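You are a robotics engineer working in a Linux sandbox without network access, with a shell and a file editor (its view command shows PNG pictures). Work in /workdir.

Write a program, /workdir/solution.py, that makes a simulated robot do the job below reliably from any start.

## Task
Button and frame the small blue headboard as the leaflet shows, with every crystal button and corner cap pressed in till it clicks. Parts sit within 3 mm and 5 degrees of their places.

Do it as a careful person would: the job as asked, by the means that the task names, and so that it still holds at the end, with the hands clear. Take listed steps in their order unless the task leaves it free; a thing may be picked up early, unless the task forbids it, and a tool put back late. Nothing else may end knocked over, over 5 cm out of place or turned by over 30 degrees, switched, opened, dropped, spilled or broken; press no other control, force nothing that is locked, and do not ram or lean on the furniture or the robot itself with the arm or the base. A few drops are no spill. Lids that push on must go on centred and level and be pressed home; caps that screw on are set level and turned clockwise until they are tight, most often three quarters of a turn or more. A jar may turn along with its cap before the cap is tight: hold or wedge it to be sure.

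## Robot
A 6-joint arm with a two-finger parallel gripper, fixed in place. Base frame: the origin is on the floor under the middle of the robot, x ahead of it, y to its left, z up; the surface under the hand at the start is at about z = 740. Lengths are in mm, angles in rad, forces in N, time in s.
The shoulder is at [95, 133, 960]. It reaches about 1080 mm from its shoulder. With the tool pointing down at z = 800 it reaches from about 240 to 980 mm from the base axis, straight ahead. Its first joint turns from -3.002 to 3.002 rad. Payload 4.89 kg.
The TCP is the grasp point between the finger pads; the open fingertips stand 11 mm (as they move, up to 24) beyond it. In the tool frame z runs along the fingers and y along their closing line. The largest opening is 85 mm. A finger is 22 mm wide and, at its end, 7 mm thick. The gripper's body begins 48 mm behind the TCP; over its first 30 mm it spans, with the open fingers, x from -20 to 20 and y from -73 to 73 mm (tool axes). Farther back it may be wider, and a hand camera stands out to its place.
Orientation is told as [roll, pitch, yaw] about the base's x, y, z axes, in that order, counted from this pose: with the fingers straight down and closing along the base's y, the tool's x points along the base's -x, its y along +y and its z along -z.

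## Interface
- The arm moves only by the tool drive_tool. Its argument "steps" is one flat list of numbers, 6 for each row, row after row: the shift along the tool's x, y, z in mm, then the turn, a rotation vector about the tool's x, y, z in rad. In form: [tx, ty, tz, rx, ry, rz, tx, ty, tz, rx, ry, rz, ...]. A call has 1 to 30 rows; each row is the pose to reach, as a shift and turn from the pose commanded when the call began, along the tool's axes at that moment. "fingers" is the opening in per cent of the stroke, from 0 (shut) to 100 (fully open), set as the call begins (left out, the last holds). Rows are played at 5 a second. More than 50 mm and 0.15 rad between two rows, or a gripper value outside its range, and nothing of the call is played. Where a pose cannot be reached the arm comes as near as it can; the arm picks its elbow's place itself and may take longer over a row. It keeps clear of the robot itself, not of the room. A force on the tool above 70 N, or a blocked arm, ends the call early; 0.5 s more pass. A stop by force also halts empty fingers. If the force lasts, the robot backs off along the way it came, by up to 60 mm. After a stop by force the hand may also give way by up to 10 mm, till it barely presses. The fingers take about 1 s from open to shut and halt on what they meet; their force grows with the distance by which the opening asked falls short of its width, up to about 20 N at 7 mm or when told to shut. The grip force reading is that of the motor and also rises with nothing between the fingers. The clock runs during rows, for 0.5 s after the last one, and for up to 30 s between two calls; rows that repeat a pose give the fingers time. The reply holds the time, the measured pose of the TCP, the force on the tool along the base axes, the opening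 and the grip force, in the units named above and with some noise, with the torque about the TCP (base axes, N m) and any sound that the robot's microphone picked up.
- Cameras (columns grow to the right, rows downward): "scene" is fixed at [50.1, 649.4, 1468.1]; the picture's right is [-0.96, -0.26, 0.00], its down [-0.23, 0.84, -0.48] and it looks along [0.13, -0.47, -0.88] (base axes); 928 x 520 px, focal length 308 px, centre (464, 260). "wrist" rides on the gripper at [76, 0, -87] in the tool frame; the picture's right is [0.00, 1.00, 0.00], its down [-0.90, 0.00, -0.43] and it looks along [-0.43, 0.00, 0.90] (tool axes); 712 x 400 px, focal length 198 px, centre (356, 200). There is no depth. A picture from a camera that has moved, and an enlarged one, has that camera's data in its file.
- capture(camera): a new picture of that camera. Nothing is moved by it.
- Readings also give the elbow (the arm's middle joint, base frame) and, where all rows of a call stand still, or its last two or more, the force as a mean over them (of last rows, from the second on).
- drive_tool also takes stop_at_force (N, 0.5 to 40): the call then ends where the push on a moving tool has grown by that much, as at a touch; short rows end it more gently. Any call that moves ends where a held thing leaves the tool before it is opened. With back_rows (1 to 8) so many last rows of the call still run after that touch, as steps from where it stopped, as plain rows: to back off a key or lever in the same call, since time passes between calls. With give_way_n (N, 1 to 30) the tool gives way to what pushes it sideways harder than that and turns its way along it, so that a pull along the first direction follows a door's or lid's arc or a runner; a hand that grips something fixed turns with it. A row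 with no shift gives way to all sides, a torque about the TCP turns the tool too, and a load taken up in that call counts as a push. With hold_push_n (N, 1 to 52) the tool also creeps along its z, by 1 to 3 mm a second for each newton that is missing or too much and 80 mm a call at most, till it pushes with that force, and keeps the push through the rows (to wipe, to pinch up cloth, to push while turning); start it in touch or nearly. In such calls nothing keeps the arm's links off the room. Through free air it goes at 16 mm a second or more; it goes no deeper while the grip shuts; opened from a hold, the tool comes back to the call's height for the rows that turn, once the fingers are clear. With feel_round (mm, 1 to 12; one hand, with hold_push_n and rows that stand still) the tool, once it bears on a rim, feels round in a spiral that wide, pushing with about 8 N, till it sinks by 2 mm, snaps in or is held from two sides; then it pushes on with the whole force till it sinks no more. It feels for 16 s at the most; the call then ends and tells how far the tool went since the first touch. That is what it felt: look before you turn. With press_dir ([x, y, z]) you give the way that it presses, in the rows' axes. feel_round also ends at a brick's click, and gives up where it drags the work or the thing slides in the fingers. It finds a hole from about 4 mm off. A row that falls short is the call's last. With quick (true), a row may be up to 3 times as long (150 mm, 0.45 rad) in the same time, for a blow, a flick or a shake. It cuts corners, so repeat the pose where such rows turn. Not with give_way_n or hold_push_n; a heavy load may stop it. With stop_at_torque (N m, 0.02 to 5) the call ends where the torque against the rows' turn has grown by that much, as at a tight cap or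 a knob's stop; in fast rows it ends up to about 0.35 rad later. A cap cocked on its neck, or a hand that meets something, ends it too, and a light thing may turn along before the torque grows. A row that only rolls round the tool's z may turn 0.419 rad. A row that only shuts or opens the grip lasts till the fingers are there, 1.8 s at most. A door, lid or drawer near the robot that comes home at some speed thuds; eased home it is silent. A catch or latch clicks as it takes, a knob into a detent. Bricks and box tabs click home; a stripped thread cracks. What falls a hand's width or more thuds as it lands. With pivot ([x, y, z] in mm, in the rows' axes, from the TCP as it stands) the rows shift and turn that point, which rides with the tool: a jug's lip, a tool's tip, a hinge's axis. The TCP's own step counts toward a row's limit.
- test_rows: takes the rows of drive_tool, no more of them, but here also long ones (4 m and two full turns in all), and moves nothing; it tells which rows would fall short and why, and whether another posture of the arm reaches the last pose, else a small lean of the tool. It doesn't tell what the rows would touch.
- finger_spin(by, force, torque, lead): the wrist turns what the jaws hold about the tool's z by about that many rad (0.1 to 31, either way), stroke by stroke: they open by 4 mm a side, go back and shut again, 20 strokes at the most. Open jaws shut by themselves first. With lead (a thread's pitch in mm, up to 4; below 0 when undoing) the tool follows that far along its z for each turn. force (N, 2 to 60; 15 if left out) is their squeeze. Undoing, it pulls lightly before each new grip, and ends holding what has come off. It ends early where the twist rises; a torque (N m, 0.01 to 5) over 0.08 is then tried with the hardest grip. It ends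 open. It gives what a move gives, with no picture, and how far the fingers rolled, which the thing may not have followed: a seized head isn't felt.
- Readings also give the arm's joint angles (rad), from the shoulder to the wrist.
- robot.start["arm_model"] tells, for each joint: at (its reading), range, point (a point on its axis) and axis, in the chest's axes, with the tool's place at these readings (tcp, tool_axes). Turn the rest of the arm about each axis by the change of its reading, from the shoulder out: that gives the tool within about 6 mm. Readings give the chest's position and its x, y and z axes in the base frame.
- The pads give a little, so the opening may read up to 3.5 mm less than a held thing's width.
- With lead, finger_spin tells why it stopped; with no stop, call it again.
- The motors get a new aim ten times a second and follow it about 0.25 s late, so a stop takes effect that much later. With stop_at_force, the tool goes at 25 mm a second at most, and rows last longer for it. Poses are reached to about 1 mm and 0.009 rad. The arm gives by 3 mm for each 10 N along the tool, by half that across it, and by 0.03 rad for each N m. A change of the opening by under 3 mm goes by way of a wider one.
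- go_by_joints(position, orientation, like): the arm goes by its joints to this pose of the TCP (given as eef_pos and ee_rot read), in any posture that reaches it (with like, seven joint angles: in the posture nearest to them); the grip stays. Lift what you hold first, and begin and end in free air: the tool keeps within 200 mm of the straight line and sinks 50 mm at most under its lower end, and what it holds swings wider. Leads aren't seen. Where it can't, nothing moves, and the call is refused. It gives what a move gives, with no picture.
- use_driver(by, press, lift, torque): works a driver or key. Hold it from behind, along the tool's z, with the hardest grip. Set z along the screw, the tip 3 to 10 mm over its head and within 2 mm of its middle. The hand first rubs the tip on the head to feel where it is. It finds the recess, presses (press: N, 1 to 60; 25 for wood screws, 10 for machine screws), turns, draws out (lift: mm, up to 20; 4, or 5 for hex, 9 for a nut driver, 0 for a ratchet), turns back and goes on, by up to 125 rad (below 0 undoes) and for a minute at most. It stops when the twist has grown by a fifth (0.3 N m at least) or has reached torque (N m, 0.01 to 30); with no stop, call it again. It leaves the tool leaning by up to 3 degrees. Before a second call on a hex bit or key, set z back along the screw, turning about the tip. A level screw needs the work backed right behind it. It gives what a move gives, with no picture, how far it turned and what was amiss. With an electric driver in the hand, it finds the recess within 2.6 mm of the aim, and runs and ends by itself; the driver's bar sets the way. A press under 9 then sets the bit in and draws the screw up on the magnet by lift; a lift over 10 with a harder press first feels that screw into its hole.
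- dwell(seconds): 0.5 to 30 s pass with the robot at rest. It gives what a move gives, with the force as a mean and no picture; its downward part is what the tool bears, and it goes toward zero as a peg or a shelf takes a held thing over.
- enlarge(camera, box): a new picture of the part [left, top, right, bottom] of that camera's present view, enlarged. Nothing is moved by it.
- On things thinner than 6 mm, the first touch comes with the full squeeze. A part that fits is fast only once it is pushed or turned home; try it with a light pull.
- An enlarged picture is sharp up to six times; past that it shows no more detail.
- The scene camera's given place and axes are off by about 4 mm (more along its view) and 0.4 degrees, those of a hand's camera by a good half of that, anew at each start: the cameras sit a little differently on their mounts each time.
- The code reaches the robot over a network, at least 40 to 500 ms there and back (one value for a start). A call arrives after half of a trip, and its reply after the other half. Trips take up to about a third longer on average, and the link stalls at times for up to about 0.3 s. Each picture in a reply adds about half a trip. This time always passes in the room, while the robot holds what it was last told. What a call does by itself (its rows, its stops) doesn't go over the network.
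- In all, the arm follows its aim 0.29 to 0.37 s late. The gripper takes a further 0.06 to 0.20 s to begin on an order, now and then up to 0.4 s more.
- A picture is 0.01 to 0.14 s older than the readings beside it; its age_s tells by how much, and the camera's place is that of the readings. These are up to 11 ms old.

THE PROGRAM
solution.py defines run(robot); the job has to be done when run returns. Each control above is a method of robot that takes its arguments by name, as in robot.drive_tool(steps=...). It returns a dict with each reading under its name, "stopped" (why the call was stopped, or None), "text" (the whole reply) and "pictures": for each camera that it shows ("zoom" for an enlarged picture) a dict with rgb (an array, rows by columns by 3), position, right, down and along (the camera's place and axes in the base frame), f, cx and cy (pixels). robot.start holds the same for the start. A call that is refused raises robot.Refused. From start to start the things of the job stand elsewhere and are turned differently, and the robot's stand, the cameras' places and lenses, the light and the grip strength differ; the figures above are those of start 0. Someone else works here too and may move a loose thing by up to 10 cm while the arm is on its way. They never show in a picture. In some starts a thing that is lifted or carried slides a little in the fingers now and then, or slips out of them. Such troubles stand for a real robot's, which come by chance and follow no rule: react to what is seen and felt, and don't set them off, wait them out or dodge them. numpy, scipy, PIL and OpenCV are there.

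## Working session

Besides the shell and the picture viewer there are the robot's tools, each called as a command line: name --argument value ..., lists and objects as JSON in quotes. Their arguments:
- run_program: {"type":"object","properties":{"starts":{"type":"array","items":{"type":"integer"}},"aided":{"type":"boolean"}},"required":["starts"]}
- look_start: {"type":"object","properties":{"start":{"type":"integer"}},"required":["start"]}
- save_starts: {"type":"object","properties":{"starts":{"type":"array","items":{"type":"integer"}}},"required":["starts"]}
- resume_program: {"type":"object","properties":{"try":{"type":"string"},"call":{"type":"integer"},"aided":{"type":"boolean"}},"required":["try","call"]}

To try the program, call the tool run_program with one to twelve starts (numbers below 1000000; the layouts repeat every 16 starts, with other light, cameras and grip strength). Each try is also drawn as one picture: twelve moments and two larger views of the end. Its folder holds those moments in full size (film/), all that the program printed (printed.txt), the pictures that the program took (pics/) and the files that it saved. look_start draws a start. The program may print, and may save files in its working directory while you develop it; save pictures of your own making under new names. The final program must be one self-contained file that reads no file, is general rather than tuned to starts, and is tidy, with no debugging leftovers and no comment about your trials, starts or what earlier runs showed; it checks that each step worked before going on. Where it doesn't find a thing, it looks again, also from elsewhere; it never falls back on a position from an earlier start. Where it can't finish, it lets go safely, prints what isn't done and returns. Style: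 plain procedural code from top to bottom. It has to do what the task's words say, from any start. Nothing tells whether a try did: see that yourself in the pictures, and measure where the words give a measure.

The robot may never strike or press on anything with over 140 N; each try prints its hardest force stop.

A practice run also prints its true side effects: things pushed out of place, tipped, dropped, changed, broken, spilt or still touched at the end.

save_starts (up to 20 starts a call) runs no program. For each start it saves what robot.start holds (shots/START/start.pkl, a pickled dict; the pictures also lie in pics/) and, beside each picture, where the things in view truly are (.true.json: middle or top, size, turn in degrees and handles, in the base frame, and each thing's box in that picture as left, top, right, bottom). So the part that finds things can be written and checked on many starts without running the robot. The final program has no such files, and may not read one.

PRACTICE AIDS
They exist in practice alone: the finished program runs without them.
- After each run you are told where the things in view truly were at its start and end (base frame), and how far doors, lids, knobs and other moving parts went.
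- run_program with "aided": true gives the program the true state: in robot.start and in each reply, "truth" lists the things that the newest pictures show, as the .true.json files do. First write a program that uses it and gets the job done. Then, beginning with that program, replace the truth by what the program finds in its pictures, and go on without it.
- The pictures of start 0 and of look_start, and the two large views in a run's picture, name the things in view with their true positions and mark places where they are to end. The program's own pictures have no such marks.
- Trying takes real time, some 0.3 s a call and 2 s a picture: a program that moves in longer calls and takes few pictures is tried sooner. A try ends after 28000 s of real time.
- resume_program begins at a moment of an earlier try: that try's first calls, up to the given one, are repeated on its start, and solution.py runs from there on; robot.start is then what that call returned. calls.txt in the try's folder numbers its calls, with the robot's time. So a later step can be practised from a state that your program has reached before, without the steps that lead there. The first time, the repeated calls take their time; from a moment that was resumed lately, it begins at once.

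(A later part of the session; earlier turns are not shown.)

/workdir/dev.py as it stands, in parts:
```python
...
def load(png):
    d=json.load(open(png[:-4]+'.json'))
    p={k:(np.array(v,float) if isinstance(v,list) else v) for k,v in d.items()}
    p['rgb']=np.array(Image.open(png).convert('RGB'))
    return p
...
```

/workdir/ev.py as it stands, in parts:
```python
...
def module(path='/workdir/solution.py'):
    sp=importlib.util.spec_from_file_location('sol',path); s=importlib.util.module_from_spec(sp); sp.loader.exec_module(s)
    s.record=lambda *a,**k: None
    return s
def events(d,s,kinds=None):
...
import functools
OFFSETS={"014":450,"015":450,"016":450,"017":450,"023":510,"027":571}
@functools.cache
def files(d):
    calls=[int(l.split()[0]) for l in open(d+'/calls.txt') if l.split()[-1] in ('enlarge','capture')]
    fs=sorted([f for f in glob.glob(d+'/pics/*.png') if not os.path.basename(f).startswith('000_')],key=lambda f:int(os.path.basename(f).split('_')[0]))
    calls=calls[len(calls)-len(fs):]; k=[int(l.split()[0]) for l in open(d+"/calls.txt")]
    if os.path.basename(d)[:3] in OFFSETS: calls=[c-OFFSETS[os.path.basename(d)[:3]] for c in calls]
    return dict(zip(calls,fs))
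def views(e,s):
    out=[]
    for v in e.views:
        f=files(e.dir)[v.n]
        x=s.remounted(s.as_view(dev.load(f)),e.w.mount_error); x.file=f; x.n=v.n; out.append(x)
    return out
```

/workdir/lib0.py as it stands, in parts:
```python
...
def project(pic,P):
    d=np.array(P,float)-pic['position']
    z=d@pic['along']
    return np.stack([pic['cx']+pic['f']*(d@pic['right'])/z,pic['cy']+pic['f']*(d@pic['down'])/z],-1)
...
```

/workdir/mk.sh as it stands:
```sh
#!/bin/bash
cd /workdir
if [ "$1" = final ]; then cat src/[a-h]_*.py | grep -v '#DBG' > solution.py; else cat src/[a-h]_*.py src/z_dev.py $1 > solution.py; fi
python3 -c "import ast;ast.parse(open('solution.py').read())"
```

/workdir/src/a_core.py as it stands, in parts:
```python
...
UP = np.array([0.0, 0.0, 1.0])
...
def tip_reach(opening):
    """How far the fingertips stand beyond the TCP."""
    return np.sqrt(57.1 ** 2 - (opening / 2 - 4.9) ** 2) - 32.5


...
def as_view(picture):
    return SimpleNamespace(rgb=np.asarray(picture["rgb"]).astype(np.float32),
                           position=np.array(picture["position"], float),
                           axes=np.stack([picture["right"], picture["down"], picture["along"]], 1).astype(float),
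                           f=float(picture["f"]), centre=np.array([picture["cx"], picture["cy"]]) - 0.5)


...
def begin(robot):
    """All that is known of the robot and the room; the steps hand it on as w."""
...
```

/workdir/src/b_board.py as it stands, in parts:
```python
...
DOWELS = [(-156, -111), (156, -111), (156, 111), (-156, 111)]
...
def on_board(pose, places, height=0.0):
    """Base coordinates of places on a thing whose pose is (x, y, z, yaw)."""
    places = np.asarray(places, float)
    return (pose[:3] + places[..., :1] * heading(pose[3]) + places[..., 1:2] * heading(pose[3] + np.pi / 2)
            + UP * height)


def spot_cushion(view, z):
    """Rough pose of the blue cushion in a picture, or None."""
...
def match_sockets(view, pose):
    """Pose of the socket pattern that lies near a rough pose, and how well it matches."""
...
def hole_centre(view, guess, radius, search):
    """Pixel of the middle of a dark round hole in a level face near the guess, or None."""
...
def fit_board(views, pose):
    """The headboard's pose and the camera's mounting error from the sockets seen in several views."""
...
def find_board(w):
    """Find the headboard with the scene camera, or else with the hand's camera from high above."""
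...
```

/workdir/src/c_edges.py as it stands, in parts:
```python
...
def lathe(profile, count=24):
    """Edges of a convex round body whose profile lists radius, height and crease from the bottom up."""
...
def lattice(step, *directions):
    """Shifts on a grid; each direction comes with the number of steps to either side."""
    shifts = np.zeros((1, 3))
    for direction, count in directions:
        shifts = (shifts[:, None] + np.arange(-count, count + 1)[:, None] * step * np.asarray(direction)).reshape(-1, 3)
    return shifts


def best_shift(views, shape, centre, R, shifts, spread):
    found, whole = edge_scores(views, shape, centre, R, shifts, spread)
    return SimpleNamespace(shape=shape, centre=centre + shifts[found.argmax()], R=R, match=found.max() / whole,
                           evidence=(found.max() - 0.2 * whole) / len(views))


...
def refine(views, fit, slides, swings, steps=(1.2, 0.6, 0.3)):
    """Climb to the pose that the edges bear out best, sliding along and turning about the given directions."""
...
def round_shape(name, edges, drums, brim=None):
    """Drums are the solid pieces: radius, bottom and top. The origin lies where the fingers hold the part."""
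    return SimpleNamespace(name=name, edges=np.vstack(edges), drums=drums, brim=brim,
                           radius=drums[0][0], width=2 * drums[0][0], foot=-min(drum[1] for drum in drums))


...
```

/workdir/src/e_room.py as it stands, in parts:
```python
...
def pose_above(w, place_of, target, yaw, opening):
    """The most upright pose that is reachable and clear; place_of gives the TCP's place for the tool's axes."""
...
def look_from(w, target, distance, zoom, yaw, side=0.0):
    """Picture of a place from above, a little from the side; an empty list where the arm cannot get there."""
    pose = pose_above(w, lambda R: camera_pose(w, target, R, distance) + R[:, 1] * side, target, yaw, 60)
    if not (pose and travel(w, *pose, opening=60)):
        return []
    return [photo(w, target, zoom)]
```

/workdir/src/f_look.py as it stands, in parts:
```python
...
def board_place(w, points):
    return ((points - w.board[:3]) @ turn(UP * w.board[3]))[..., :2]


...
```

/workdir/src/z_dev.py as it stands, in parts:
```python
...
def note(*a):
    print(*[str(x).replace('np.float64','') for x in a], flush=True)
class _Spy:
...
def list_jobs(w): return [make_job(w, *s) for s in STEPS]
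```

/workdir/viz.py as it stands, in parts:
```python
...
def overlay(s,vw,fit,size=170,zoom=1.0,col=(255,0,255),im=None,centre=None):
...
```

resume_program --try "029_start128" --call 1064 --aided true

```text
start 128: the program ran to its end; ended at 1829 s after 33 calls; force stops 1, the hardest at 76 N; side effects: none; picture: runs/031_start128/film.png
truly, at the start (base frame, mm): long frame rail middle [813.0, 47.0, 752.0], turned -134.0 degrees; short frame rail middle [474.0, 155.0, 752.0], turned -36.0 degrees; long frame rail middle [946.0, 58.0, 752.0], turned 38.0 degrees; short frame rail middle [790.0, 113.0, 752.0], turned 48.0 degrees; clear crystal button middle [303.0, 489.0, 754.0], turned 105.0 degrees; clear crystal button middle [221.0, 492.0, 754.0], turned -111.0 degrees; clear crystal button middle [180.0, 484.0, 754.0], turned -44.0 degrees; clear crystal button middle [188.0, 611.0, 754.0], turned -70.0 degrees; clear crystal button middle [345.0, 397.0, 754.0], turned 142.0 degrees; clear crystal button middle [272.0, 392.0, 754.0], turned 21.0 degrees; amber crystal button middle [509.0, 641.0, 754.0], turned -113.0 degrees; amber crystal button middle [291.0, 668.0, 754.0], turned -94.0 degrees; amber crystal button middle [462.0, 477.0, 754.0], turned 89.0 degrees; amber crystal button middle [574.0, 573.0, 754.0], turned 148.0 degrees; corner cap middle [258.0, 441.0, 748.0], turned -124.0 degrees; corner cap middle [128.0, 501.0, 748.0], turned -63.0 degrees
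truly, at the end (base frame, mm): long frame rail middle [669.0, 384.0, 764.0], turned -45.0 degrees; short frame rail middle [474.0, 155.0, 752.0], turned -36.0 degrees; long frame rail middle [946.0, 58.0, 752.0], turned 38.0 degrees; short frame rail middle [480.0, 417.0, 764.0], turned 45.0 degrees; clear crystal button middle [663.0, 236.0, 778.0], turned 44.0 degrees; clear crystal button middle [594.0, 215.0, 782.0], turned 77.0 degrees; clear crystal button middle [581.0, 393.0, 768.0], turned -74.0 degrees; clear crystal button middle [340.0, 404.0, 750.0], turned 148.0 degrees; clear crystal button middle [677.0, 297.0, 768.0], turned -13.0 degrees; amber crystal button middle [566.0, 330.0, 768.0], turned -144.0 degrees; amber crystal button middle [551.0, 267.0, 768.0], turned 55.0 degrees; amber crystal button middle [614.0, 282.0, 768.0], turned 62.0 degrees; amber crystal button middle [629.0, 345.0, 768.0], turned 130.0 degrees; corner cap middle [258.0, 441.0, 748.0], turned -124.0 degrees; corner cap middle [368.0, 352.0, 751.0], turned -159.0 degrees; corner cap middle [315.0, 307.0, 748.0], turned -139.0 degrees
                                                                                                                                                                                                                                                                                                                                                                                                                                                                                                                                                                                                                                                                                                                                                                                                                                                                                                                                                                                                                                                                                                                                                                                                                                                                                                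                                                                                                                                                                                                                                                                                                                                                                                                                                                                                                                                                                                                                                                                                                                                                                                                                                                                                                                                                                                                                                                                                                                                                                                                                                                                                                end
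```

```bash
cd /workdir && cut -c1-200 runs/031_start128/printed.txt | head -30; cat viz.py; sed -i 's/"027":571}/"027":571,"031":1064}/' ev.py; cat > q16.py <<'E'
import ev, viz, numpy as np, cv2
s=ev.module(); rows=[]
for e in ev.events('runs/031_start128',s,['before','corner']):
    V=ev.views(e,s); r=[]
    for v in V:
        c=s.project(v,e.part.centre)
        t=cv2.getRectSubPix(v.rgb.astype(np.uint8),(300,240),tuple(map(float,c)))
        cv2.drawMarker(t,(150,120),(255,0,255),0,8); r.append(t)
    rows.append(np.hstack(r))
cv2.imwrite('o.png',np.vstack(rows[1:])[...,::-1])
E
python3 q16.py
```

```text
clock: 1788.4
eef_pos: [458.7, 443.4, 846.4]
ee_rot: [0.038, -0.004, 1.279]
wrist_force: [0.2, -0.2, 0.4]
moment: [-0.01, -0.01, -0.02]
opening: 0.0
finger_force: 21.1
joint angles: [0.599, 0.449, 0.0, 1.822, 2.25, 1.539, -0.681]
elbow: [209.6, 110.9, 1344.4]
joints allow a turn about the tool's z of: [3.665, -2.269]
chest position: [0.1, 0.1, 959.9]
chest axes: [[1.0, 0.0, 0.0], [0.0, 1.0, 0.0], [0.0, 0.0, 1.0]]
stops so far: 1, the hardest at 76 N
at [-317.7  172.3   61.9] [[-0.29 -0.96 -0.04]
 [-0.96  0.29  0.01]
 [-0.    0.04 -1.  ]]
  seated 0.13 [-0.8  0.2  3.1]
False
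{'name': 'clear crystal button', 'centre': [663.0, 236.0, 778.0], 'size': [30.0, 30.0, 27.0], 'yaw': 44.0, 'tilt': 50, 'foot_top_z': [755.0, 800.0]}
{'name': 'clear crystal button', 'centre': [594.0, 215.0, 782.0], 'size': [30.0, 30.0, 27.0], 'yaw': 77.0, 'tilt': 0, 'foot_top_z': [768.0, 795.0]}
{'name': 'clear crystal button', 'centre': [581.0, 393.0, 768.0], 'size': [30.0, 30.0, 27.0], 'yaw': -74.0, 'tilt': 0, 'foot_top_z': [754.0, 781.0]}
{'name': 'clear crystal button', 'centre': [189.0, 620.0, 750.0], 'size': [30.0, 30.0, 27.0], 'yaw': -88.0, 'tilt': 49, 'foot_top_z': [726.0, 774.0]}
{'name': 'clear crystal button', 'centre': [340.0, 404.0, 750.0], 'size': [30.0, 30.0, 27.0], 'yaw': 148.0, 'tilt': 49, 'foot_top_z': [727.0, 773.0]}
{'name': 'clear crystal button', 'centre': [677.0, 297.0, 768.0], 'size': [30.0, 30.0, 27.0], 'yaw': -13.0, 'tilt': 0, 'foot_top_z': [754.0, 781.0]}
{'name': 'amber crystal button', 'centre': [566.0, 330.0, 768.0], 'size': [30.0, 30.0, 27.0], 'yaw': -144.0, 'tilt': 0, 'foot_top_z': [754.0, 781.0]}
{'name': 'amber crystal button', 'centre': [551.0, 267.0, 768.0], 'size': [30.0, 30.0, 27.0], 'yaw': 55.0, 'tilt': 0, 'foot_top_z': [754.0, 781.0]}
{'name': 'amber crystal button', 'centre': [614.0, 282.0, 768.0], 'size': [30.0, 30.0, 27.0], 'yaw': 62.0, 'tilt': 0, 'foot_top_z': [754.0, 781.0]}
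{'name': 'amber crystal button', 'centre': [629.0, 345.0, 768.0], 'size': [30.0, 30.0, 27.0], 'yaw': 130.0, 'tilt': 0, 'foot_top_z': [754.0, 781.0]}
{'name': 'corner cap', 'centre': [258.0, 441.0, 748.0], 'size': [22.0, 22.0, 17.0], 'yaw': -124.0, 'tilt': 0, 'foot_top_z': [740.0, 757.0]}
{'name': 'corner cap', 'centre': [368.0, 352.0, 751.0], 'size': [22.0, 22.0, 17.0], 'yaw': -159.0, 'tilt': 85, 'foot_top_z': [736.0, 766.0]}
import numpy as np, cv2
def overlay(s,vw,fit,size=170,zoom=1.0,col=(255,0,255),im=None,centre=None):
    c=s.project(vw,fit.centre if centre is None else centre)
    M=np.array([[zoom,0,size/2-c[0]*zoom],[0,zoom,size/2-c[1]*zoom]])
    if im is None:
        im=cv2.warpAffine(vw.rgb,M,(size,size),flags=cv2.INTER_CUBIC).clip(0,255).astype(np.uint8)
    local,n,l=s.visible_edges(vw,fit.shape,fit.centre,fit.R)
    px=(vw.centre+vw.f*local[:,:2]/local[:,2:])*zoom+M[:,2]
    for p in px: cv2.circle(im,(int(p[0]*16),int(p[1]*16)),14,col,-1,cv2.LINE_AA,4)
    return im
def label(im,t,y=12):
    cv2.putText(im,t,(2,y),0,0.4,(0,0,0),3); cv2.putText(im,t,(2,y),0,0.4,(255,255,0)); return im
```

View /workdir/o.png

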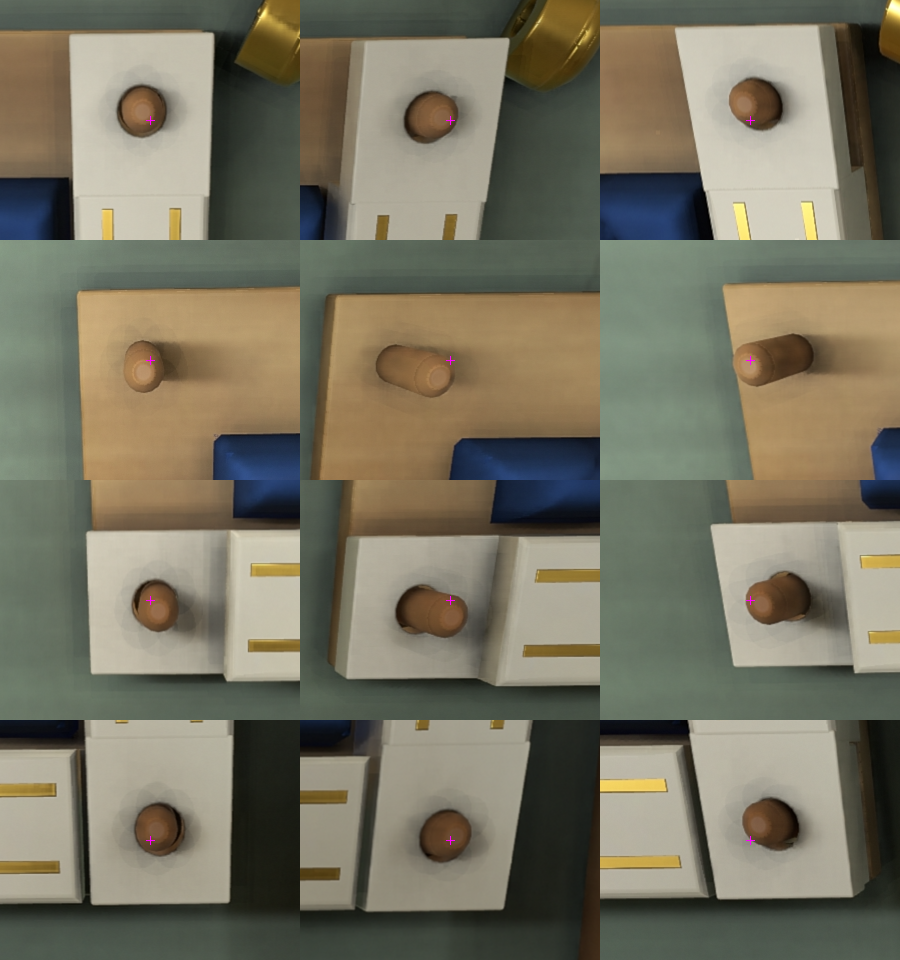

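```bash
cd /workdir && cat > q17.py <<'E'
import ev, viz, numpy as np, cv2
np.set_printoptions(precision=1,suppress=True)
s=ev.module(); rows=[]; UP=s.UP; X,Y=np.eye(3)[:2]
def dowel(L): return s.round_shape("dowel",[s.lathe([(0,-L,0),(4,-L,0),(4,-3.5,0),(2,0,0.5),(0,0,0)])],[(4,-L,0)])
def loc(V,sh,c):
    f=s.best_shift(V,sh,c,np.eye(3),s.lattice(0.7,(X,9),(Y,9)),0.5)
    return s.refine(V,f,[X,Y],[],(0.5,0.25,0.12))
for e,L in zip(ev.events('runs/031_start128',s,['corner']),(10,34,22,10)):
    V=ev.views(e,s); r=[]; c=e.part.centre
    out=[]
    for U in ([V[0]],[V[1]],[V[2]],V[1:],V):
        f=loc(U,dowel(L),c); out.append('%s m%.2f'%((f.centre-c)[:2],f.match))
        if len(U)==1: r.append(viz.overlay(s,U[0],f,240,2.0))
    print(L,*out,'| cap there?',round(loc(V[:1],s.CAP,c-UP*1.5).match,2),round(loc(V[1:],s.CAP,c-UP*1.5).match,2))
    rows.append(np.hstack(r))
cv2.imwrite('o.png',np.vstack(rows)[...,::-1])
w=list(ev.events('runs/030_start128',s,['seated']))[12].w
job=s.list_jobs(w)[16]; top=job.centre+UP*job.top
print([round(np.degrees(np.arccos(min(1,-s.pose_above(w, lambda R: top + UP * 45 - R[:, 2] * s.tip_reach(0), top, y, 20)[1][2,2])))) for y in np.arange(12)*np.pi/6])
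E
python3 q17.py
```

```text
10 [-0.4 -1.8] m0.77 [ 0.6 -1.4] m0.78 [-1.9 -2.1] m0.68 [ 0.2 -1.5] m0.49 [ 0.4 -1.5] m0.53 | cap there? 0.31 0.18
34 [2.3 0.5] m0.61 [3.2 1.3] m0.76 [1.3 0.5] m0.84 [1.4 0.3] m0.47 [2.  0.3] m0.41 | cap there? 0.24 0.11
22 [0.1 2.5] m0.89 [2.1 2.2] m0.78 [-0.7  2.1] m0.86 [-0.3  2. ] m0.49 [-0.2  2. ] m0.51 | cap there? 0.27 0.17
10 [-1.6 -0.4] m0.77 [-0.8  0.6] m0.75 [-3.2 -0.8] m0.63 [-2.7 -0.1] m0.49 [-2.7 -0.1] m0.52 | cap there? 0.31 0.27
[0, 0, 0, 0, 0, 0, 0, 0, 0, 0, 0, 0]
```

View /workdir/o.png

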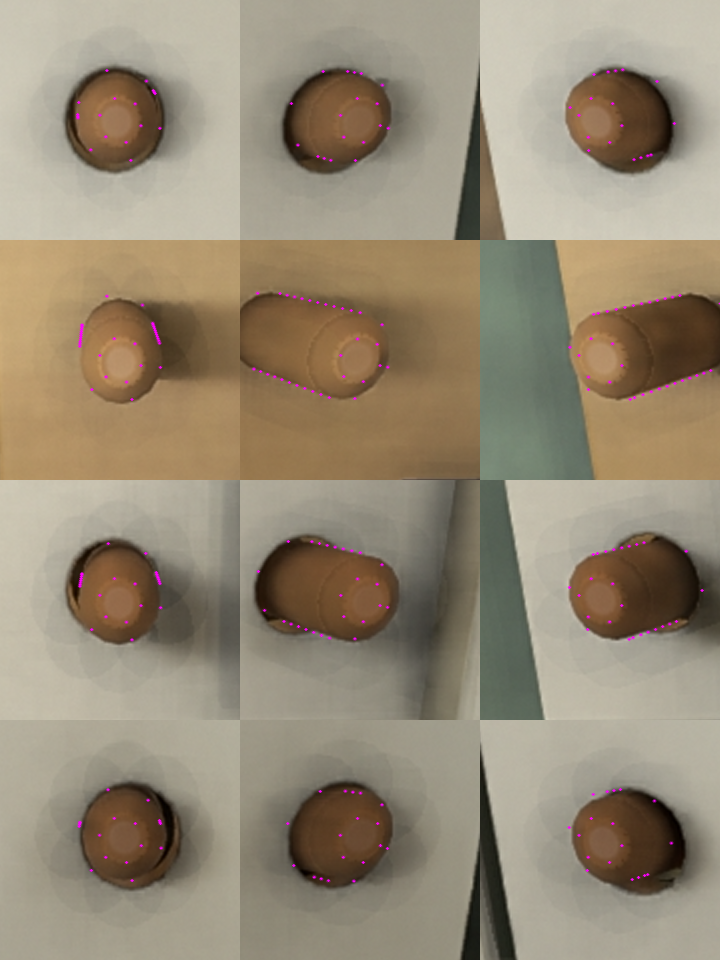

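```bash
cd /workdir && grep -h -A1 '^fit' runs/0{11,12,13,22,26,30}*/printed.txt | grep -v '^--' | tr -d '\n' | sed 's/fit/\nfit/g' | python3 -c "
import sys,re
import numpy as np
for l in sys.stdin:
    if l.startswith('fit'):
        n=[float(x) for x in re.findall(r'-?\d+\.?\d*(?:e[-+]\d+)?',l.split(']')[0])]
        print(n[:3],np.round(n[3:6],1),np.round(np.array(n[6:9])*1000,1),np.round(n[9:12],1),round(np.degrees(n[12]),2))
"; grep '^ look' runs/030_start128/printed.txt | cut -c1-110; grep '^ look' runs/022_start109/printed.txt | cut -c1-110 | head -8; grep -n DBG src/b_board.py
```

```text
[56.0, 56.0, 0.1] [-2.5 -2.   2. ] [-3.3 -0.8 -0.1] [658.5 306.5 767.9] -44.95
[56.0, 56.0, 0.102] [-0.   1.8  0.2] [ 0.4  4.3 -6.6] [693.9 270.1 767.7] -44.52
[58.0, 58.0, 0.128] [ 2.4 -1.1 -4.3] [-0.1 -0.7 -2.4] [518.5 307.1 767.8] -44.93
[57.0, 57.0, 0.088] [ 0.8 -0.3  2.6] [-0.4  4.2 -1.6] [589.7 377.5 768.3] -44.88
[58.0, 58.0, 0.098] [-2.5  1.2  0.9] [-3.  -0.   1.1] [625.4 270.5 767.9] -44.89
[56.0, 56.0, 0.092] [-2.2 -1.5 -2.8] [2.8 1.9 1.1] [730.3 377.8 768.2] -45.02
[57.0, 57.0, 0.106] [-1.  -0.6 -0.5] [-0.1 -2.2 -0.4] [588.8 305.3 767.9] -44.87
[57.0, 57.0, 0.085] [-0.6 -0.2  0.7] [-0.6  3.4 -2.3] [589.9 375.6 767.9] -44.74
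[58.0, 58.0, 0.102] [ 1.9 -2.   2.5] [-1.  -2.7 -4.3] [623.7 271.8 767.8] -44.92
[58.0, 58.0, 0.112] [-1.1  1.4 -6.7] [-1.5  2.3 -2.7] [660.4 305.2 768.1] -44.64
[57.0, 57.0, 0.091] [-1.6 -0.3  1. ] [-2.6  4.3 -2.1] [660.2 305.4 767.5] -44.63
[58.0, 58.0, 0.115] [ 2.4 -1.1 -4.3] [-0.2 -0.9 -1.7] [518.5 307.1 767.8] -44.98
[55.0, 55.0, 0.111] [-3.8 -1.1  3.4] [ 4.6 -3.5  2. ] [658.7 235.6 768.3] -45.15
[58.0, 58.0, 0.15] [-0.8 -1.9 -1.1] [ 0.9  3.  -2.8] [553.8 412.6 768. ] -44.71
[55.0, 55.0, 0.13] [ 1.1 -3.6 -2.4] [-9.1 -1.4  4.5] [694.6 341.3 768.1] -45.21
[58.0, 58.0, 0.122] [ 0.2 -2.4 -2. ] [1.4 2.3 0.8] [623.6 411.1 767.9] -44.72
[57.0, 57.0, 0.097] [ 0.7 -1.4  4.3] [-0.9 -0.9  1.3] [660.8 306.8 767.6] -45.25
[57.0, 57.0, 0.111] [1.4 1.5 1.3] [6.2 0.7 0.1] [659.6 235.  767.8] -45.14
[57.0, 57.0, 0.111] [-1.8 -0.2  0.9] [-2.4  5.4 -3.3] [660.2 305.5 767.6] -44.54
[57.0, 57.0, 0.17] [ 1.1  1.1 -3.1] [-4.3  0.1 -5. ] [553.2 412.9 767.9] -44.8
[56.0, 56.0, 0.118] [-1.   0.1 -0.1] [ -0.3   7.4 -10.6] [588.3 377.4 767.9] -44.43
[57.0, 57.0, 0.119] [-0.8  1.7  1.2] [-1.8 -0.4  6.6] [695.3 340.2 767.9] -45.37
[58.0, 58.0, 0.114] [ 0.9  1.5 -6.6] [-0.6  4.8 -3.4] [623.6 269.6 768.1] -44.8
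[57.0, 57.0, 0.102] [ 0.3 -1.   2.1] [-6.1 -5.  -0.9] [659.8 306.9 767.9] -44.88
[57.0, 57.0, 0.099] [-1.7  0.8 -3.1] [ 3.7  4.1 -4.3] [623.6 411.7 767.8] -44.51
[58.0, 58.0, 0.135] [ 1.  -2.2 -2.7] [-4.  -3.1  8. ] [588.3 305.2 768.3] -45.49
[56.0, 56.0, 0.112] [0.4 1.3 1.5] [-3.4  4.1 -4.6] [660.8 234.7 768.3] -44.6
[54.0, 54.0, 0.118] [-0.1 -0.5  4. ] [-4.9 -0.2  0.6] [660.3 306.5 768.1] -45.03
[57.0, 55.0, 0.128] [ 1.  0. -1.] [ 1.4 -0.   4.3] [625.2 412.  767.7] -45.46
[56.0, 56.0, 0.179] [-1.9  2.6  1.2] [-4.9 -7.2 12.2] [588.1 306.  768. ] -45.93
 look 50 [-213.   32.] ambut [-212   29] t0 m0.55 e[-0.5  1.4  0. ]
 look 90 [-202.  175.] ambut [-201  174] t0 m0.60 e[-0.7 -1.2 -2.5]
 look 128 [-467.   37.] ambut [-467   37] t0 m0.55 e[-1.1 -0.5 -1.2]
 look 168 [-296.  175.] ambut [-296  175] t0 m0.60 e[-1.1 -1.1 -2. ]
 look 206 [-235. -113.] clbut [-235 -113] t0 m0.57 e[-1.3 -0.4 -1.5]
 look 262 [-412. -172.] cap [-462 -196] t0 m0.78 e[-1.6  0.3 -1. ] | ?but [-389 -138] t180 m0.56 e[-2.5 -2.5  
 look 309 [-283. -169.] cap [-327 -144] t0 m0.84 e[-0.6 -0.6  1.2] | clbut [-282 -169] t0 m0.55 e[-1.3 -1.1 -3
 look 348 [-332.  -78.] clbut [-330  -79] t0 m0.55 e[-1.4 -0.6 -3. ]
 look 382 [-574. -255.] 
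 look 388 [-612.  195.] 
 look 394 [-497.  -75.] clbut [-498  -77] t0 m0.40 e[-1.5 -0.6  0. ]
 look 428 [-389. -138.] ?but [-389 -136] t180 m0.63 e[-1.4 -1.4 -2.1] | cap [-331 -144] t161 m0.45 WRONG(corne
 look 454 [-276.  225.] clbut [-287  217] t50 m0.41 e[-1.4 -0.4 -1.3]
 look 493 [342. -20.] lon [341 -19] t0 m0.64 e[-1.6  0.4  0. ]
 look 530 [425.  82.] lon [426  84] t0 m0.69 e[-1.3  0.1  0. ]
 look 577 [  27. -186.] sho [  28 -188] t0 m0.70 e[-1.   0.2  0. ]
 look 631 [278.  10.] sho [278  10] t0 m0.71 e[-1.2 -0.3  0. ]
 look 663 [-462. -196.] cap [-462 -196] t0 m0.79 e[-2.3  0.3  0.5]
 look 700 [-192. -195.] cap [-192 -198] t0 m0.81 FALSE
 look 736 [-426.  -80.] cap [-425  -78] t0 m0.83 FALSE
 look 785 [-331. -144.] cap [-327 -144] t0 m0.86 e[-0.6 -0.5 -2. ]
 look 50 [-402. -168.] ambut [-401 -168] t0 m0.68 e[-0.5 -1.4  1. ]
 look 86 [-487.   96.] ambut [-487   96] t0 m0.75 e[-0.9 -1.   1. ]
 look 123 [-544.   -6.] cap [-533   26] t0 m1.07 e[-0.2 -0.8  1. ] | ambut [-544   -7] t50 m0.76 e[-0.7 -0.6  
 look 161 [-337. -130.] ambut [-336 -130] t50 m0.70 e[-0.7 -1.7 -0.4]
 look 197 [-477. -143.] clbut [-477 -143] t0 m0.71 e[-1. -2.  0.]
 look 232 [-223.  170.] clbut [-223  170] t0 m0.73 e[ 0.  -1.4  0. ]
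 look 270 [-237.  -64.] clbut [-237  -64] t0 m0.76 e[-0.8 -0.7  0.5]
 look 309 [-325.  155.] clbut [-325  155] t0 m0.73 e[-0.8 -1.4  0. ]
112:    print('fit', len(seen), close.sum(), np.median(np.abs(fit.fun)).round(3), fit.x.round(4)) #DBG
```

```bash
cd /workdir && cat > src/x_cal.py <<'E'
def run(robot):
    robot = _Spy(robot)
    w = begin(robot)
    find_board(w)
    w.mount_error = np.zeros(6)
    away = w.board[3] + np.pi / 2
    for yaw, dist, side, zoom in ((0, 270, -220, 2), (0, 270, 220, 2), (0, 350, 280, 2.5), (0, 350, -280, 2.5), (0, 190, -130, 1.6), (0, 190, 130, 1.6),
                                  (1.45, 270, 200, 2), (1.45, 190, 0, 1.5), (-1.45, 190, 0, 1.5), (-1.45, 270, -200, 2)):
        v = look_from(w, w.board[:3], dist, zoom, away + yaw, side)
        note(yaw, dist, side, len(v), board_place(w, w.p).round(), np.degrees(np.arccos(min(1, -w.R[2, 2]))).round())
    for place in [on_board(w.board, d, 18) for d in DOWELS] + [on_board(w.board, d) for d in ((0, 55), (102, 0), (-102, 0), (68, -55))]:
        look_from(w, place, 200, 5, away)
    print(' ' * 3000 + 'end')
E
./mk.sh src/x_cal.py
```

```text
(no output)
```

run_program --starts '[128,7,105,112,127,3]' --aided true

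```text
start 128: the program ran to its end; ended at 74 s after 48 calls; force stops 0; side effects: none; picture: runs/032_start128/film.png
truly, at the start (base frame, mm): long frame rail middle [813.0, 47.0, 752.0], turned -134.0 degrees; short frame rail middle [474.0, 155.0, 752.0], turned -36.0 degrees; long frame rail middle [946.0, 58.0, 752.0], turned 38.0 degrees; short frame rail middle [790.0, 113.0, 752.0], turned 48.0 degrees; clear crystal button middle [303.0, 489.0, 754.0], turned 105.0 degrees; clear crystal button middle [221.0, 492.0, 754.0], turned -111.0 degrees; clear crystal button middle [180.0, 484.0, 754.0], turned -44.0 degrees; clear crystal button middle [188.0, 611.0, 754.0], turned -70.0 degrees; clear crystal button middle [345.0, 397.0, 754.0], turned 142.0 degrees; clear crystal button middle [272.0, 392.0, 754.0], turned 21.0 degrees; amber crystal button middle [509.0, 641.0, 754.0], turned -113.0 degrees; amber crystal button middle [291.0, 668.0, 754.0], turned -94.0 degrees; amber crystal button middle [462.0, 477.0, 754.0], turned 89.0 degrees; amber crystal button middle [574.0, 573.0, 754.0], turned 148.0 degrees; corner cap middle [258.0, 441.0, 748.0], turned -124.0 degrees; corner cap middle [128.0, 501.0, 748.0], turned -63.0 degrees
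truly, at the end (base frame, mm): long frame rail middle [813.0, 47.0, 752.0], turned -134.0 degrees; short frame rail middle [474.0, 155.0, 752.0], turned -36.0 degrees; long frame rail middle [946.0, 58.0, 752.0], turned 38.0 degrees; short frame rail middle [790.0, 113.0, 752.0], turned 48.0 degrees; clear crystal button middle [303.0, 489.0, 754.0], turned 105.0 degrees; clear crystal button middle [221.0, 492.0, 754.0], turned -111.0 degrees; clear crystal button middle [180.0, 484.0, 754.0], turned -44.0 degrees; clear crystal button middle [188.0, 611.0, 754.0], turned -70.0 degrees; clear crystal button middle [345.0, 397.0, 754.0], turned 142.0 degrees; clear crystal button middle [272.0, 392.0, 754.0], turned 21.0 degrees; amber crystal button middle [509.0, 641.0, 754.0], turned -113.0 degrees; amber crystal button middle [462.0, 477.0, 754.0], turned 89.0 degrees; amber crystal button middle [574.0, 573.0, 754.0], turned 148.0 degrees; corner cap middle [128.0, 501.0, 748.0], turned -63.0 degrees; corner cap middle [238.0, 556.0, 748.0], turned 36.0 degrees; corner cap middle [315.0, 307.0, 748.0], turned -139.0 degrees
                                                                                                                                                                                                                                                                                                                                                                                                                                                                                                                                                                                                                                                                                                                                                                                                                                                                                                                                                                                                                                                                                                                                                                                                                                                                                                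                                                                                                                                                                                                                                                                                                                                                                                                                                                                                                                                                                                                                                                                                                                                                                                                                                                                                                                                                                                                                                                                                                                                                                                                                                                                                                end

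start 7: the program ran to its end; ended at 73 s after 48 calls; force stops 0; side effects: none; picture: runs/032_start7/film.png
truly, at the start (base frame, mm): long frame rail middle [935.0, 54.0, 752.0], turned -136.0 degrees; short frame rail middle [802.0, 114.0, 752.0], turned 40.0 degrees; long frame rail middle [988.0, -79.0, 752.0], turned -148.0 degrees; short frame rail middle [793.0, 0.0, 752.0], turned -141.0 degrees; clear crystal button middle [398.0, 260.0, 754.0], turned 64.0 degrees; clear crystal button middle [554.0, 595.0, 754.0], turned -118.0 degrees; clear crystal button middle [250.0, 472.0, 754.0], turned -43.0 degrees; clear crystal button middle [239.0, 399.0, 754.0], turned -61.0 degrees; clear crystal button middle [353.0, 421.0, 754.0], turned -21.0 degrees; clear crystal button middle [309.0, 513.0, 754.0], turned 123.0 degrees; amber crystal button middle [286.0, 643.0, 754.0], turned -106.0 degrees; amber crystal button middle [500.0, 651.0, 754.0], turned -12.0 degrees; amber crystal button middle [451.0, 376.0, 754.0], turned 135.0 degrees; amber crystal button middle [684.0, 453.0, 754.0], turned -35.0 degrees; corner cap middle [253.0, 371.0, 748.0], turned -106.0 degrees; corner cap middle [358.0, 717.0, 748.0], turned -39.0 degrees
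truly, at the end (base frame, mm): long frame rail middle [935.0, 54.0, 752.0], turned -136.0 degrees; short frame rail middle [802.0, 114.0, 752.0], turned 40.0 degrees; long frame rail middle [988.0, -79.0, 752.0], turned -148.0 degrees; short frame rail middle [793.0, 0.0, 752.0], turned -141.0 degrees; clear crystal button middle [398.0, 260.0, 754.0], turned 64.0 degrees; clear crystal button middle [554.0, 595.0, 754.0], turned -118.0 degrees; clear crystal button middle [250.0, 472.0, 754.0], turned -43.0 degrees; clear crystal button middle [239.0, 399.0, 754.0], turned -61.0 degrees; clear crystal button middle [353.0, 421.0, 754.0], turned -21.0 degrees; clear crystal button middle [309.0, 513.0, 754.0], turned 123.0 degrees; amber crystal button middle [286.0, 643.0, 754.0], turned -106.0 degrees; amber crystal button middle [500.0, 651.0, 754.0], turned -12.0 degrees; amber crystal button middle [451.0, 376.0, 754.0], turned 135.0 degrees; amber crystal button middle [684.0, 453.0, 754.0], turned -35.0 degrees; corner cap middle [253.0, 371.0, 748.0], turned -106.0 degrees; corner cap middle [358.0, 717.0, 748.0], turned -39.0 degrees
                                                                                                                                                                                                                                                                                                                                                                                                                                                                                                                                                                                                                                                                                                                                                                                                                                                                                                                                                                                                                                                                                                                                                                                                                                                                                  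                                                                                                                                                                                                                                                                                                                                                                                                                                                                                                                                                                                                                                                                                                                                                                                                                                                                                                                                                                                                                                                                                                                                                                                                                                                                                                              end

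start 105: the program ran to its end; ended at 88 s after 48 calls; force stops 0; side effects: none; picture: runs/032_start105/film.png
truly, at the start (base frame, mm): long frame rail middle [791.0, 161.0, 752.0], turned 45.0 degrees; short frame rail middle [677.0, 229.0, 752.0], turned 37.0 degrees; long frame rail middle [866.0, 119.0, 752.0], turned -146.0 degrees; short frame rail middle [761.0, 221.0, 752.0], turned 45.0 degrees; clear crystal button middle [345.0, 389.0, 754.0], turned 34.0 degrees; clear crystal button middle [371.0, 343.0, 754.0], turned 138.0 degrees; clear crystal button middle [172.0, 748.0, 754.0], turned -85.0 degrees; clear crystal button middle [396.0, 826.0, 754.0], turned -22.0 degrees; clear crystal button middle [574.0, 613.0, 750.0], turned -159.0 degrees; clear crystal button middle [134.0, 605.0, 754.0], turned 166.0 degrees; amber crystal button middle [232.0, 645.0, 754.0], turned 86.0 degrees; amber crystal button middle [476.0, 705.0, 754.0], turned 152.0 degrees; amber crystal button middle [171.0, 550.0, 754.0], turned 21.0 degrees; amber crystal button middle [305.0, 422.0, 754.0], turned 39.0 degrees; corner cap middle [254.0, 869.0, 748.0], turned -14.0 degrees; corner cap middle [313.0, 498.0, 748.0], turned -58.0 degrees
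truly, at the end (base frame, mm): long frame rail middle [791.0, 161.0, 752.0], turned 45.0 degrees; short frame rail middle [677.0, 229.0, 752.0], turned 37.0 degrees; long frame rail middle [866.0, 119.0, 752.0], turned -146.0 degrees; short frame rail middle [761.0, 221.0, 752.0], turned 45.0 degrees; clear crystal button middle [345.0, 389.0, 754.0], turned 34.0 degrees; clear crystal button middle [371.0, 343.0, 754.0], turned 138.0 degrees; clear crystal button middle [172.0, 748.0, 754.0], turned -85.0 degrees; clear crystal button middle [396.0, 826.0, 754.0], turned -22.0 degrees; clear crystal button middle [574.0, 613.0, 750.0], turned -159.0 degrees; clear crystal button middle [134.0, 605.0, 754.0], turned 166.0 degrees; amber crystal button middle [232.0, 645.0, 754.0], turned 86.0 degrees; amber crystal button middle [476.0, 705.0, 754.0], turned 152.0 degrees; amber crystal button middle [171.0, 550.0, 754.0], turned 21.0 degrees; amber crystal button middle [305.0, 422.0, 754.0], turned 39.0 degrees; corner cap middle [313.0, 498.0, 748.0], turned -58.0 degrees; corner cap middle [276.0, 592.0, 748.0], turned 2.0 degrees
                                                                                                                                                                                                                                                                                                                                                                                                                                                                                                                                                                                                                                                                                                                                                                                                                                                                                                                                                                                                                                                                                                                                                                                                                                                                                          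                                                                                                                                                                                                                                                                                                                                                                                                                                                                                                                                                                                                                                                                                                                                                                                                                                                                                                                                                                                                                                                                                                                                                                                                                                                                                                      end

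start 112: the program ran to its end; ended at 80 s after 48 calls; force stops 0; side effects: none; picture: runs/032_start112/film.png
truly, at the start (base frame, mm): long frame rail middle [813.0, 47.0, 752.0], turned -134.0 degrees; short frame rail middle [474.0, 155.0, 752.0], turned -36.0 degrees; long frame rail middle [946.0, 58.0, 752.0], turned 38.0 degrees; short frame rail middle [790.0, 113.0, 752.0], turned 48.0 degrees; clear crystal button middle [303.0, 489.0, 754.0], turned 105.0 degrees; clear crystal button middle [220.0, 492.0, 754.0], turned -111.0 degrees; clear crystal button middle [180.0, 484.0, 754.0], turned -44.0 degrees; clear crystal button middle [188.0, 611.0, 754.0], turned -70.0 degrees; clear crystal button middle [345.0, 397.0, 754.0], turned 142.0 degrees; clear crystal button middle [271.0, 392.0, 754.0], turned 21.0 degrees; amber crystal button middle [509.0, 641.0, 754.0], turned -113.0 degrees; amber crystal button middle [291.0, 668.0, 754.0], turned -94.0 degrees; amber crystal button middle [462.0, 477.0, 754.0], turned 89.0 degrees; amber crystal button middle [574.0, 573.0, 754.0], turned 148.0 degrees; corner cap middle [258.0, 441.0, 748.0], turned -124.0 degrees; corner cap middle [128.0, 501.0, 748.0], turned -63.0 degrees
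truly, at the end (base frame, mm): long frame rail middle [813.0, 47.0, 752.0], turned -134.0 degrees; short frame rail middle [474.0, 155.0, 752.0], turned -36.0 degrees; long frame rail middle [946.0, 58.0, 752.0], turned 38.0 degrees; short frame rail middle [790.0, 113.0, 752.0], turned 48.0 degrees; clear crystal button middle [303.0, 489.0, 754.0], turned 105.0 degrees; clear crystal button middle [220.0, 492.0, 754.0], turned -111.0 degrees; clear crystal button middle [180.0, 484.0, 754.0], turned -44.0 degrees; clear crystal button middle [188.0, 611.0, 754.0], turned -70.0 degrees; clear crystal button middle [345.0, 397.0, 754.0], turned 142.0 degrees; clear crystal button middle [271.0, 392.0, 754.0], turned 21.0 degrees; amber crystal button middle [509.0, 641.0, 754.0], turned -113.0 degrees; amber crystal button middle [291.0, 668.0, 754.0], turned -94.0 degrees; amber crystal button middle [462.0, 477.0, 754.0], turned 89.0 degrees; amber crystal button middle [574.0, 573.0, 754.0], turned 148.0 degrees; corner cap middle [258.0, 441.0, 748.0], turned -124.0 degrees; corner cap middle [128.0, 501.0, 748.0], turned -63.0 degrees
                                                                                                                                                                                                                                                                                                                                                                                                                                                                                                                                                                                                                                                                                                                                                                                                                                                                                                                                                                                                                                                                                                                                                                                                                                                                                     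                                                                                                                                                                                                                                                                                                                                                                                                                                                                                                                                                                                                                                                                                                                                                                                                                                                                                                                                                                                                                                                                                                                                                                                                                                                                                                           end

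start 127: the program ran to its end; ended at 72 s after 48 calls; force stops 0; side effects: none; picture: runs/032_start127/film.png
truly, at the start (base frame, mm): long frame rail middle [822.0, 165.0, 752.0], turned 60.0 degrees; short frame rail middle [981.0, 56.0, 752.0], turned -147.0 degrees; long frame rail middle [904.0, 119.0, 752.0], turned 45.0 degrees; short frame rail middle [523.0, 249.0, 752.0], turned -37.0 degrees; clear crystal button middle [354.0, 450.0, 754.0], turned 162.0 degrees; clear crystal button middle [429.0, 835.0, 754.0], turned -91.0 degrees; clear crystal button middle [512.0, 774.0, 754.0], turned 23.0 degrees; clear crystal button middle [223.0, 713.0, 754.0], turned -80.0 degrees; clear crystal button middle [465.0, 542.0, 754.0], turned 41.0 degrees; clear crystal button middle [410.0, 487.0, 754.0], turned 108.0 degrees; amber crystal button middle [212.0, 578.0, 754.0], turned 99.0 degrees; amber crystal button middle [309.0, 533.0, 754.0], turned -108.0 degrees; amber crystal button middle [379.0, 581.0, 754.0], turned -49.0 degrees; amber crystal button middle [276.0, 634.0, 754.0], turned 1.0 degrees; corner cap middle [245.0, 776.0, 748.0], turned -55.0 degrees; corner cap middle [537.0, 715.0, 748.0], turned 147.0 degrees
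truly, at the end (base frame, mm): long frame rail middle [822.0, 165.0, 752.0], turned 60.0 degrees; short frame rail middle [981.0, 56.0, 752.0], turned -147.0 degrees; long frame rail middle [904.0, 119.0, 752.0], turned 45.0 degrees; short frame rail middle [523.0, 249.0, 752.0], turned -37.0 degrees; clear crystal button middle [354.0, 450.0, 754.0], turned 162.0 degrees; clear crystal button middle [429.0, 835.0, 754.0], turned -91.0 degrees; clear crystal button middle [512.0, 774.0, 754.0], turned 23.0 degrees; clear crystal button middle [223.0, 713.0, 754.0], turned -80.0 degrees; clear crystal button middle [465.0, 542.0, 754.0], turned 41.0 degrees; clear crystal button middle [410.0, 487.0, 754.0], turned 108.0 degrees; amber crystal button middle [212.0, 578.0, 754.0], turned 99.0 degrees; amber crystal button middle [309.0, 533.0, 754.0], turned -108.0 degrees; amber crystal button middle [379.0, 581.0, 754.0], turned -49.0 degrees; amber crystal button middle [276.0, 634.0, 754.0], turned 1.0 degrees; corner cap middle [245.0, 776.0, 748.0], turned -55.0 degrees; corner cap middle [537.0, 715.0, 748.0], turned 147.0 degrees
                                                                                                                                                                                                                                                                                                                                                                                                                                                                                                                                                                                                                                                                                                                                                                                                                                                                                                                                                                                                                                                                                                                                                                                                                                                                                         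                                                                                                                                                                                                                                                                                                                                                                                                                                                                                                                                                                                                                                                                                                                                                                                                                                                                                                                                                                                                                                                                                                                                                                                                                                                                                                       end

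start 3: the program ran to its end; ended at 70 s after 48 calls; force stops 0; side effects: none; picture: runs/032_start3/film.png
truly, at the start (base frame, mm): long frame rail middle [910.0, 47.0, 752.0], turned 45.0 degrees; short frame rail middle [766.0, 82.0, 752.0], turned 42.0 degrees; long frame rail middle [1020.0, 31.0, 752.0], turned 40.0 degrees; short frame rail middle [886.0, 128.0, 752.0], turned -134.0 degrees; clear crystal button middle [341.0, 453.0, 754.0], turned -42.0 degrees; clear crystal button middle [477.0, 265.0, 754.0], turned 180.0 degrees; clear crystal button middle [264.0, 523.0, 754.0], turned 54.0 degrees; clear crystal button middle [433.0, 421.0, 754.0], turned -157.0 degrees; clear crystal button middle [531.0, 688.0, 754.0], turned 153.0 degrees; clear crystal button middle [587.0, 590.0, 754.0], turned 15.0 degrees; amber crystal button middle [332.0, 732.0, 750.0], turned -175.0 degrees; amber crystal button middle [307.0, 675.0, 754.0], turned 98.0 degrees; amber crystal button middle [343.0, 517.0, 754.0], turned -139.0 degrees; amber crystal button middle [445.0, 738.0, 754.0], turned -153.0 degrees; corner cap middle [447.0, 383.0, 748.0], turned -171.0 degrees; corner cap middle [675.0, 510.0, 748.0], turned -53.0 degrees
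truly, at the end (base frame, mm): long frame rail middle [910.0, 47.0, 752.0], turned 45.0 degrees; short frame rail middle [766.0, 82.0, 752.0], turned 42.0 degrees; long frame rail middle [1020.0, 31.0, 752.0], turned 40.0 degrees; short frame rail middle [886.0, 128.0, 752.0], turned -134.0 degrees; clear crystal button middle [341.0, 453.0, 754.0], turned -42.0 degrees; clear crystal button middle [477.0, 265.0, 754.0], turned 180.0 degrees; clear crystal button middle [264.0, 523.0, 754.0], turned 54.0 degrees; clear crystal button middle [433.0, 421.0, 754.0], turned -157.0 degrees; clear crystal button middle [531.0, 688.0, 754.0], turned 153.0 degrees; clear crystal button middle [587.0, 590.0, 754.0], turned 15.0 degrees; amber crystal button middle [332.0, 732.0, 750.0], turned -175.0 degrees; amber crystal button middle [307.0, 675.0, 754.0], turned 98.0 degrees; amber crystal button middle [343.0, 517.0, 754.0], turned -139.0 degrees; amber crystal button middle [445.0, 738.0, 754.0], turned -153.0 degrees; corner cap middle [447.0, 383.0, 748.0], turned -171.0 degrees; corner cap middle [675.0, 510.0, 748.0], turned -53.0 degrees
                                                                                                                                                                                                                                                                                                                                                                                                                                                                                                                                                                                                                                                                                                                                                                                                                                                                                                                                                                                                                                                                                                                                                                                                                                                                                     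                                                                                                                                                                                                                                                                                                                                                                                                                                                                                                                                                                                                                                                                                                                                                                                                                                                                                                                                                                                                                                                                                                                                                                                                                                                                                                           end
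```

```bash
cd /workdir; grep -h -A1 '^fit' runs/032*/printed.txt | grep -v '^--' | tr -d '\n' | sed 's/fit/\nfit/g; s/  */ /g'; echo; sed -n 3,12p runs/032_start127/printed.txt; cat runs/032_start128/pics/001_zoom.json 2>/dev/null | tr -d ' \n' | cut -c1-500; ls runs/032_start128/pics | head -8; cat > cal.py <<'E'
import ev, dev, numpy as np, glob, pickle, json
s=ev.module(); D={}
for d in sorted(glob.glob('runs/032_*')):
    F=list(ev.files(d).values()); V=[s.as_view(dev.load(f)) for f in F]
    pose=s.spot_cushion(V[0],768.)
    pose,err,n=s.fit_board(V[:6],pose)
    seen=[]
    for k,v in enumerate(V[:16]):
        score,rough=s.match_sockets(v,pose)
        for i,g in enumerate(s.on_board(rough,s.SOCKETS)):
            px=s.hole_centre(v,g,3.4,3.0) if score>1.5 else None
            if px is not None: seen.append((k,i,px))
    print(d,np.bincount([k for k,_,_ in seen],minlength=16))
    for v in V: v.rgb=None
    D[d]=(V,seen,pose,[json.load(open(f[:-4]+'.json')).get('age_s') for f in F])
pickle.dump(D,open('cal.pkl','wb'))
E
python3 cal.py | grep ^runs
```

```text
fit 58 58 0.171 [ 9.047000e-01 1.018600e+00 -3.100000e+00 -4.600000e-03 7.000000e-04 -5.300000e-03 5.532303e+02 4.129246e+02 7.678245e+02 -7.814000e-01]
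fit 58 58 0.127 [ 1.142900e+00 -2.183700e+00 -2.660500e+00 -4.000000e-03 -3.300000e-03 7.200000e-03 5.883237e+02 3.051595e+02 7.682739e+02 -7.933000e-01]
fit 56 53 0.133 [ 1.248000e+00 4.700000e-02 -9.825000e-01 1.500000e-03 -1.100000e-03 5.300000e-03 6.251830e+02 4.119444e+02 7.677378e+02 -7.945000e-01]
fit 56 56 0.162 [-1.879500e+00 2.512200e+00 1.125000e+00 -5.600000e-03 -5.600000e-03 8.100000e-03 5.880407e+02 3.060904e+02 7.680982e+02 -7.973000e-01]
fit 58 58 0.107 [-1.737500e+00 -4.612000e-01 9.619000e-01 -2.900000e-03 5.100000e-03 -2.800000e-03 6.602482e+02 3.054601e+02 7.674457e+02 -7.780000e-01]
fit 58 58 0.1 [-2.359600e+00 1.321800e+00 9.532000e-01 -2.500000e-03 -5.000000e-04 1.100000e-03 6.253753e+02 2.705168e+02 7.678912e+02 -7.837000e-01]
0 270 -220 1 [223.  52.] 0.0
0 270 220 1 [-222.   47.] 0.0
0 350 280 1 [-283.   45.] 0.0
0 350 -280 1 [277.  46.] 0.0
0 190 -130 1 [130.  60.] 0.0
0 190 130 1 [-126.   56.] 0.0
1.45 270 200 1 [ -76. -193.] 0.0
1.45 190 0 1 [-55.   5.] 0.0
-1.45 190 0 1 [56.  7.] 0.0
-1.45 270 -200 1 [  71. -192.] 0.0
000_scene.json
000_scene.png
000_wrist.json
000_wrist.png
002_zoom.json
002_zoom.png
005_zoom.json
005_zoom.png
runs/032_start105 [10  9  9 10 10 10 10 10 10 10 10 10  9  9  9  9]
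runs/032_start112 [10  9  9 10 10 10 10 10 10 10 10 10  9  9  9  9]
runs/032_start127 [10  9 10  9  9 10 10 10 10 10 10 10  9  9  9  7]
runs/032_start128 [10  9  9  9  9 10 10 10 10 10 10 10  9  8  9  9]
runs/032_start3 [10  9  9 10 10 10 10 10 10 10 10 10  9  9  9  9]
runs/032_start7 [10 10 10  9  9 10 10 10 10 10 10 10  9  9  9  9]
```

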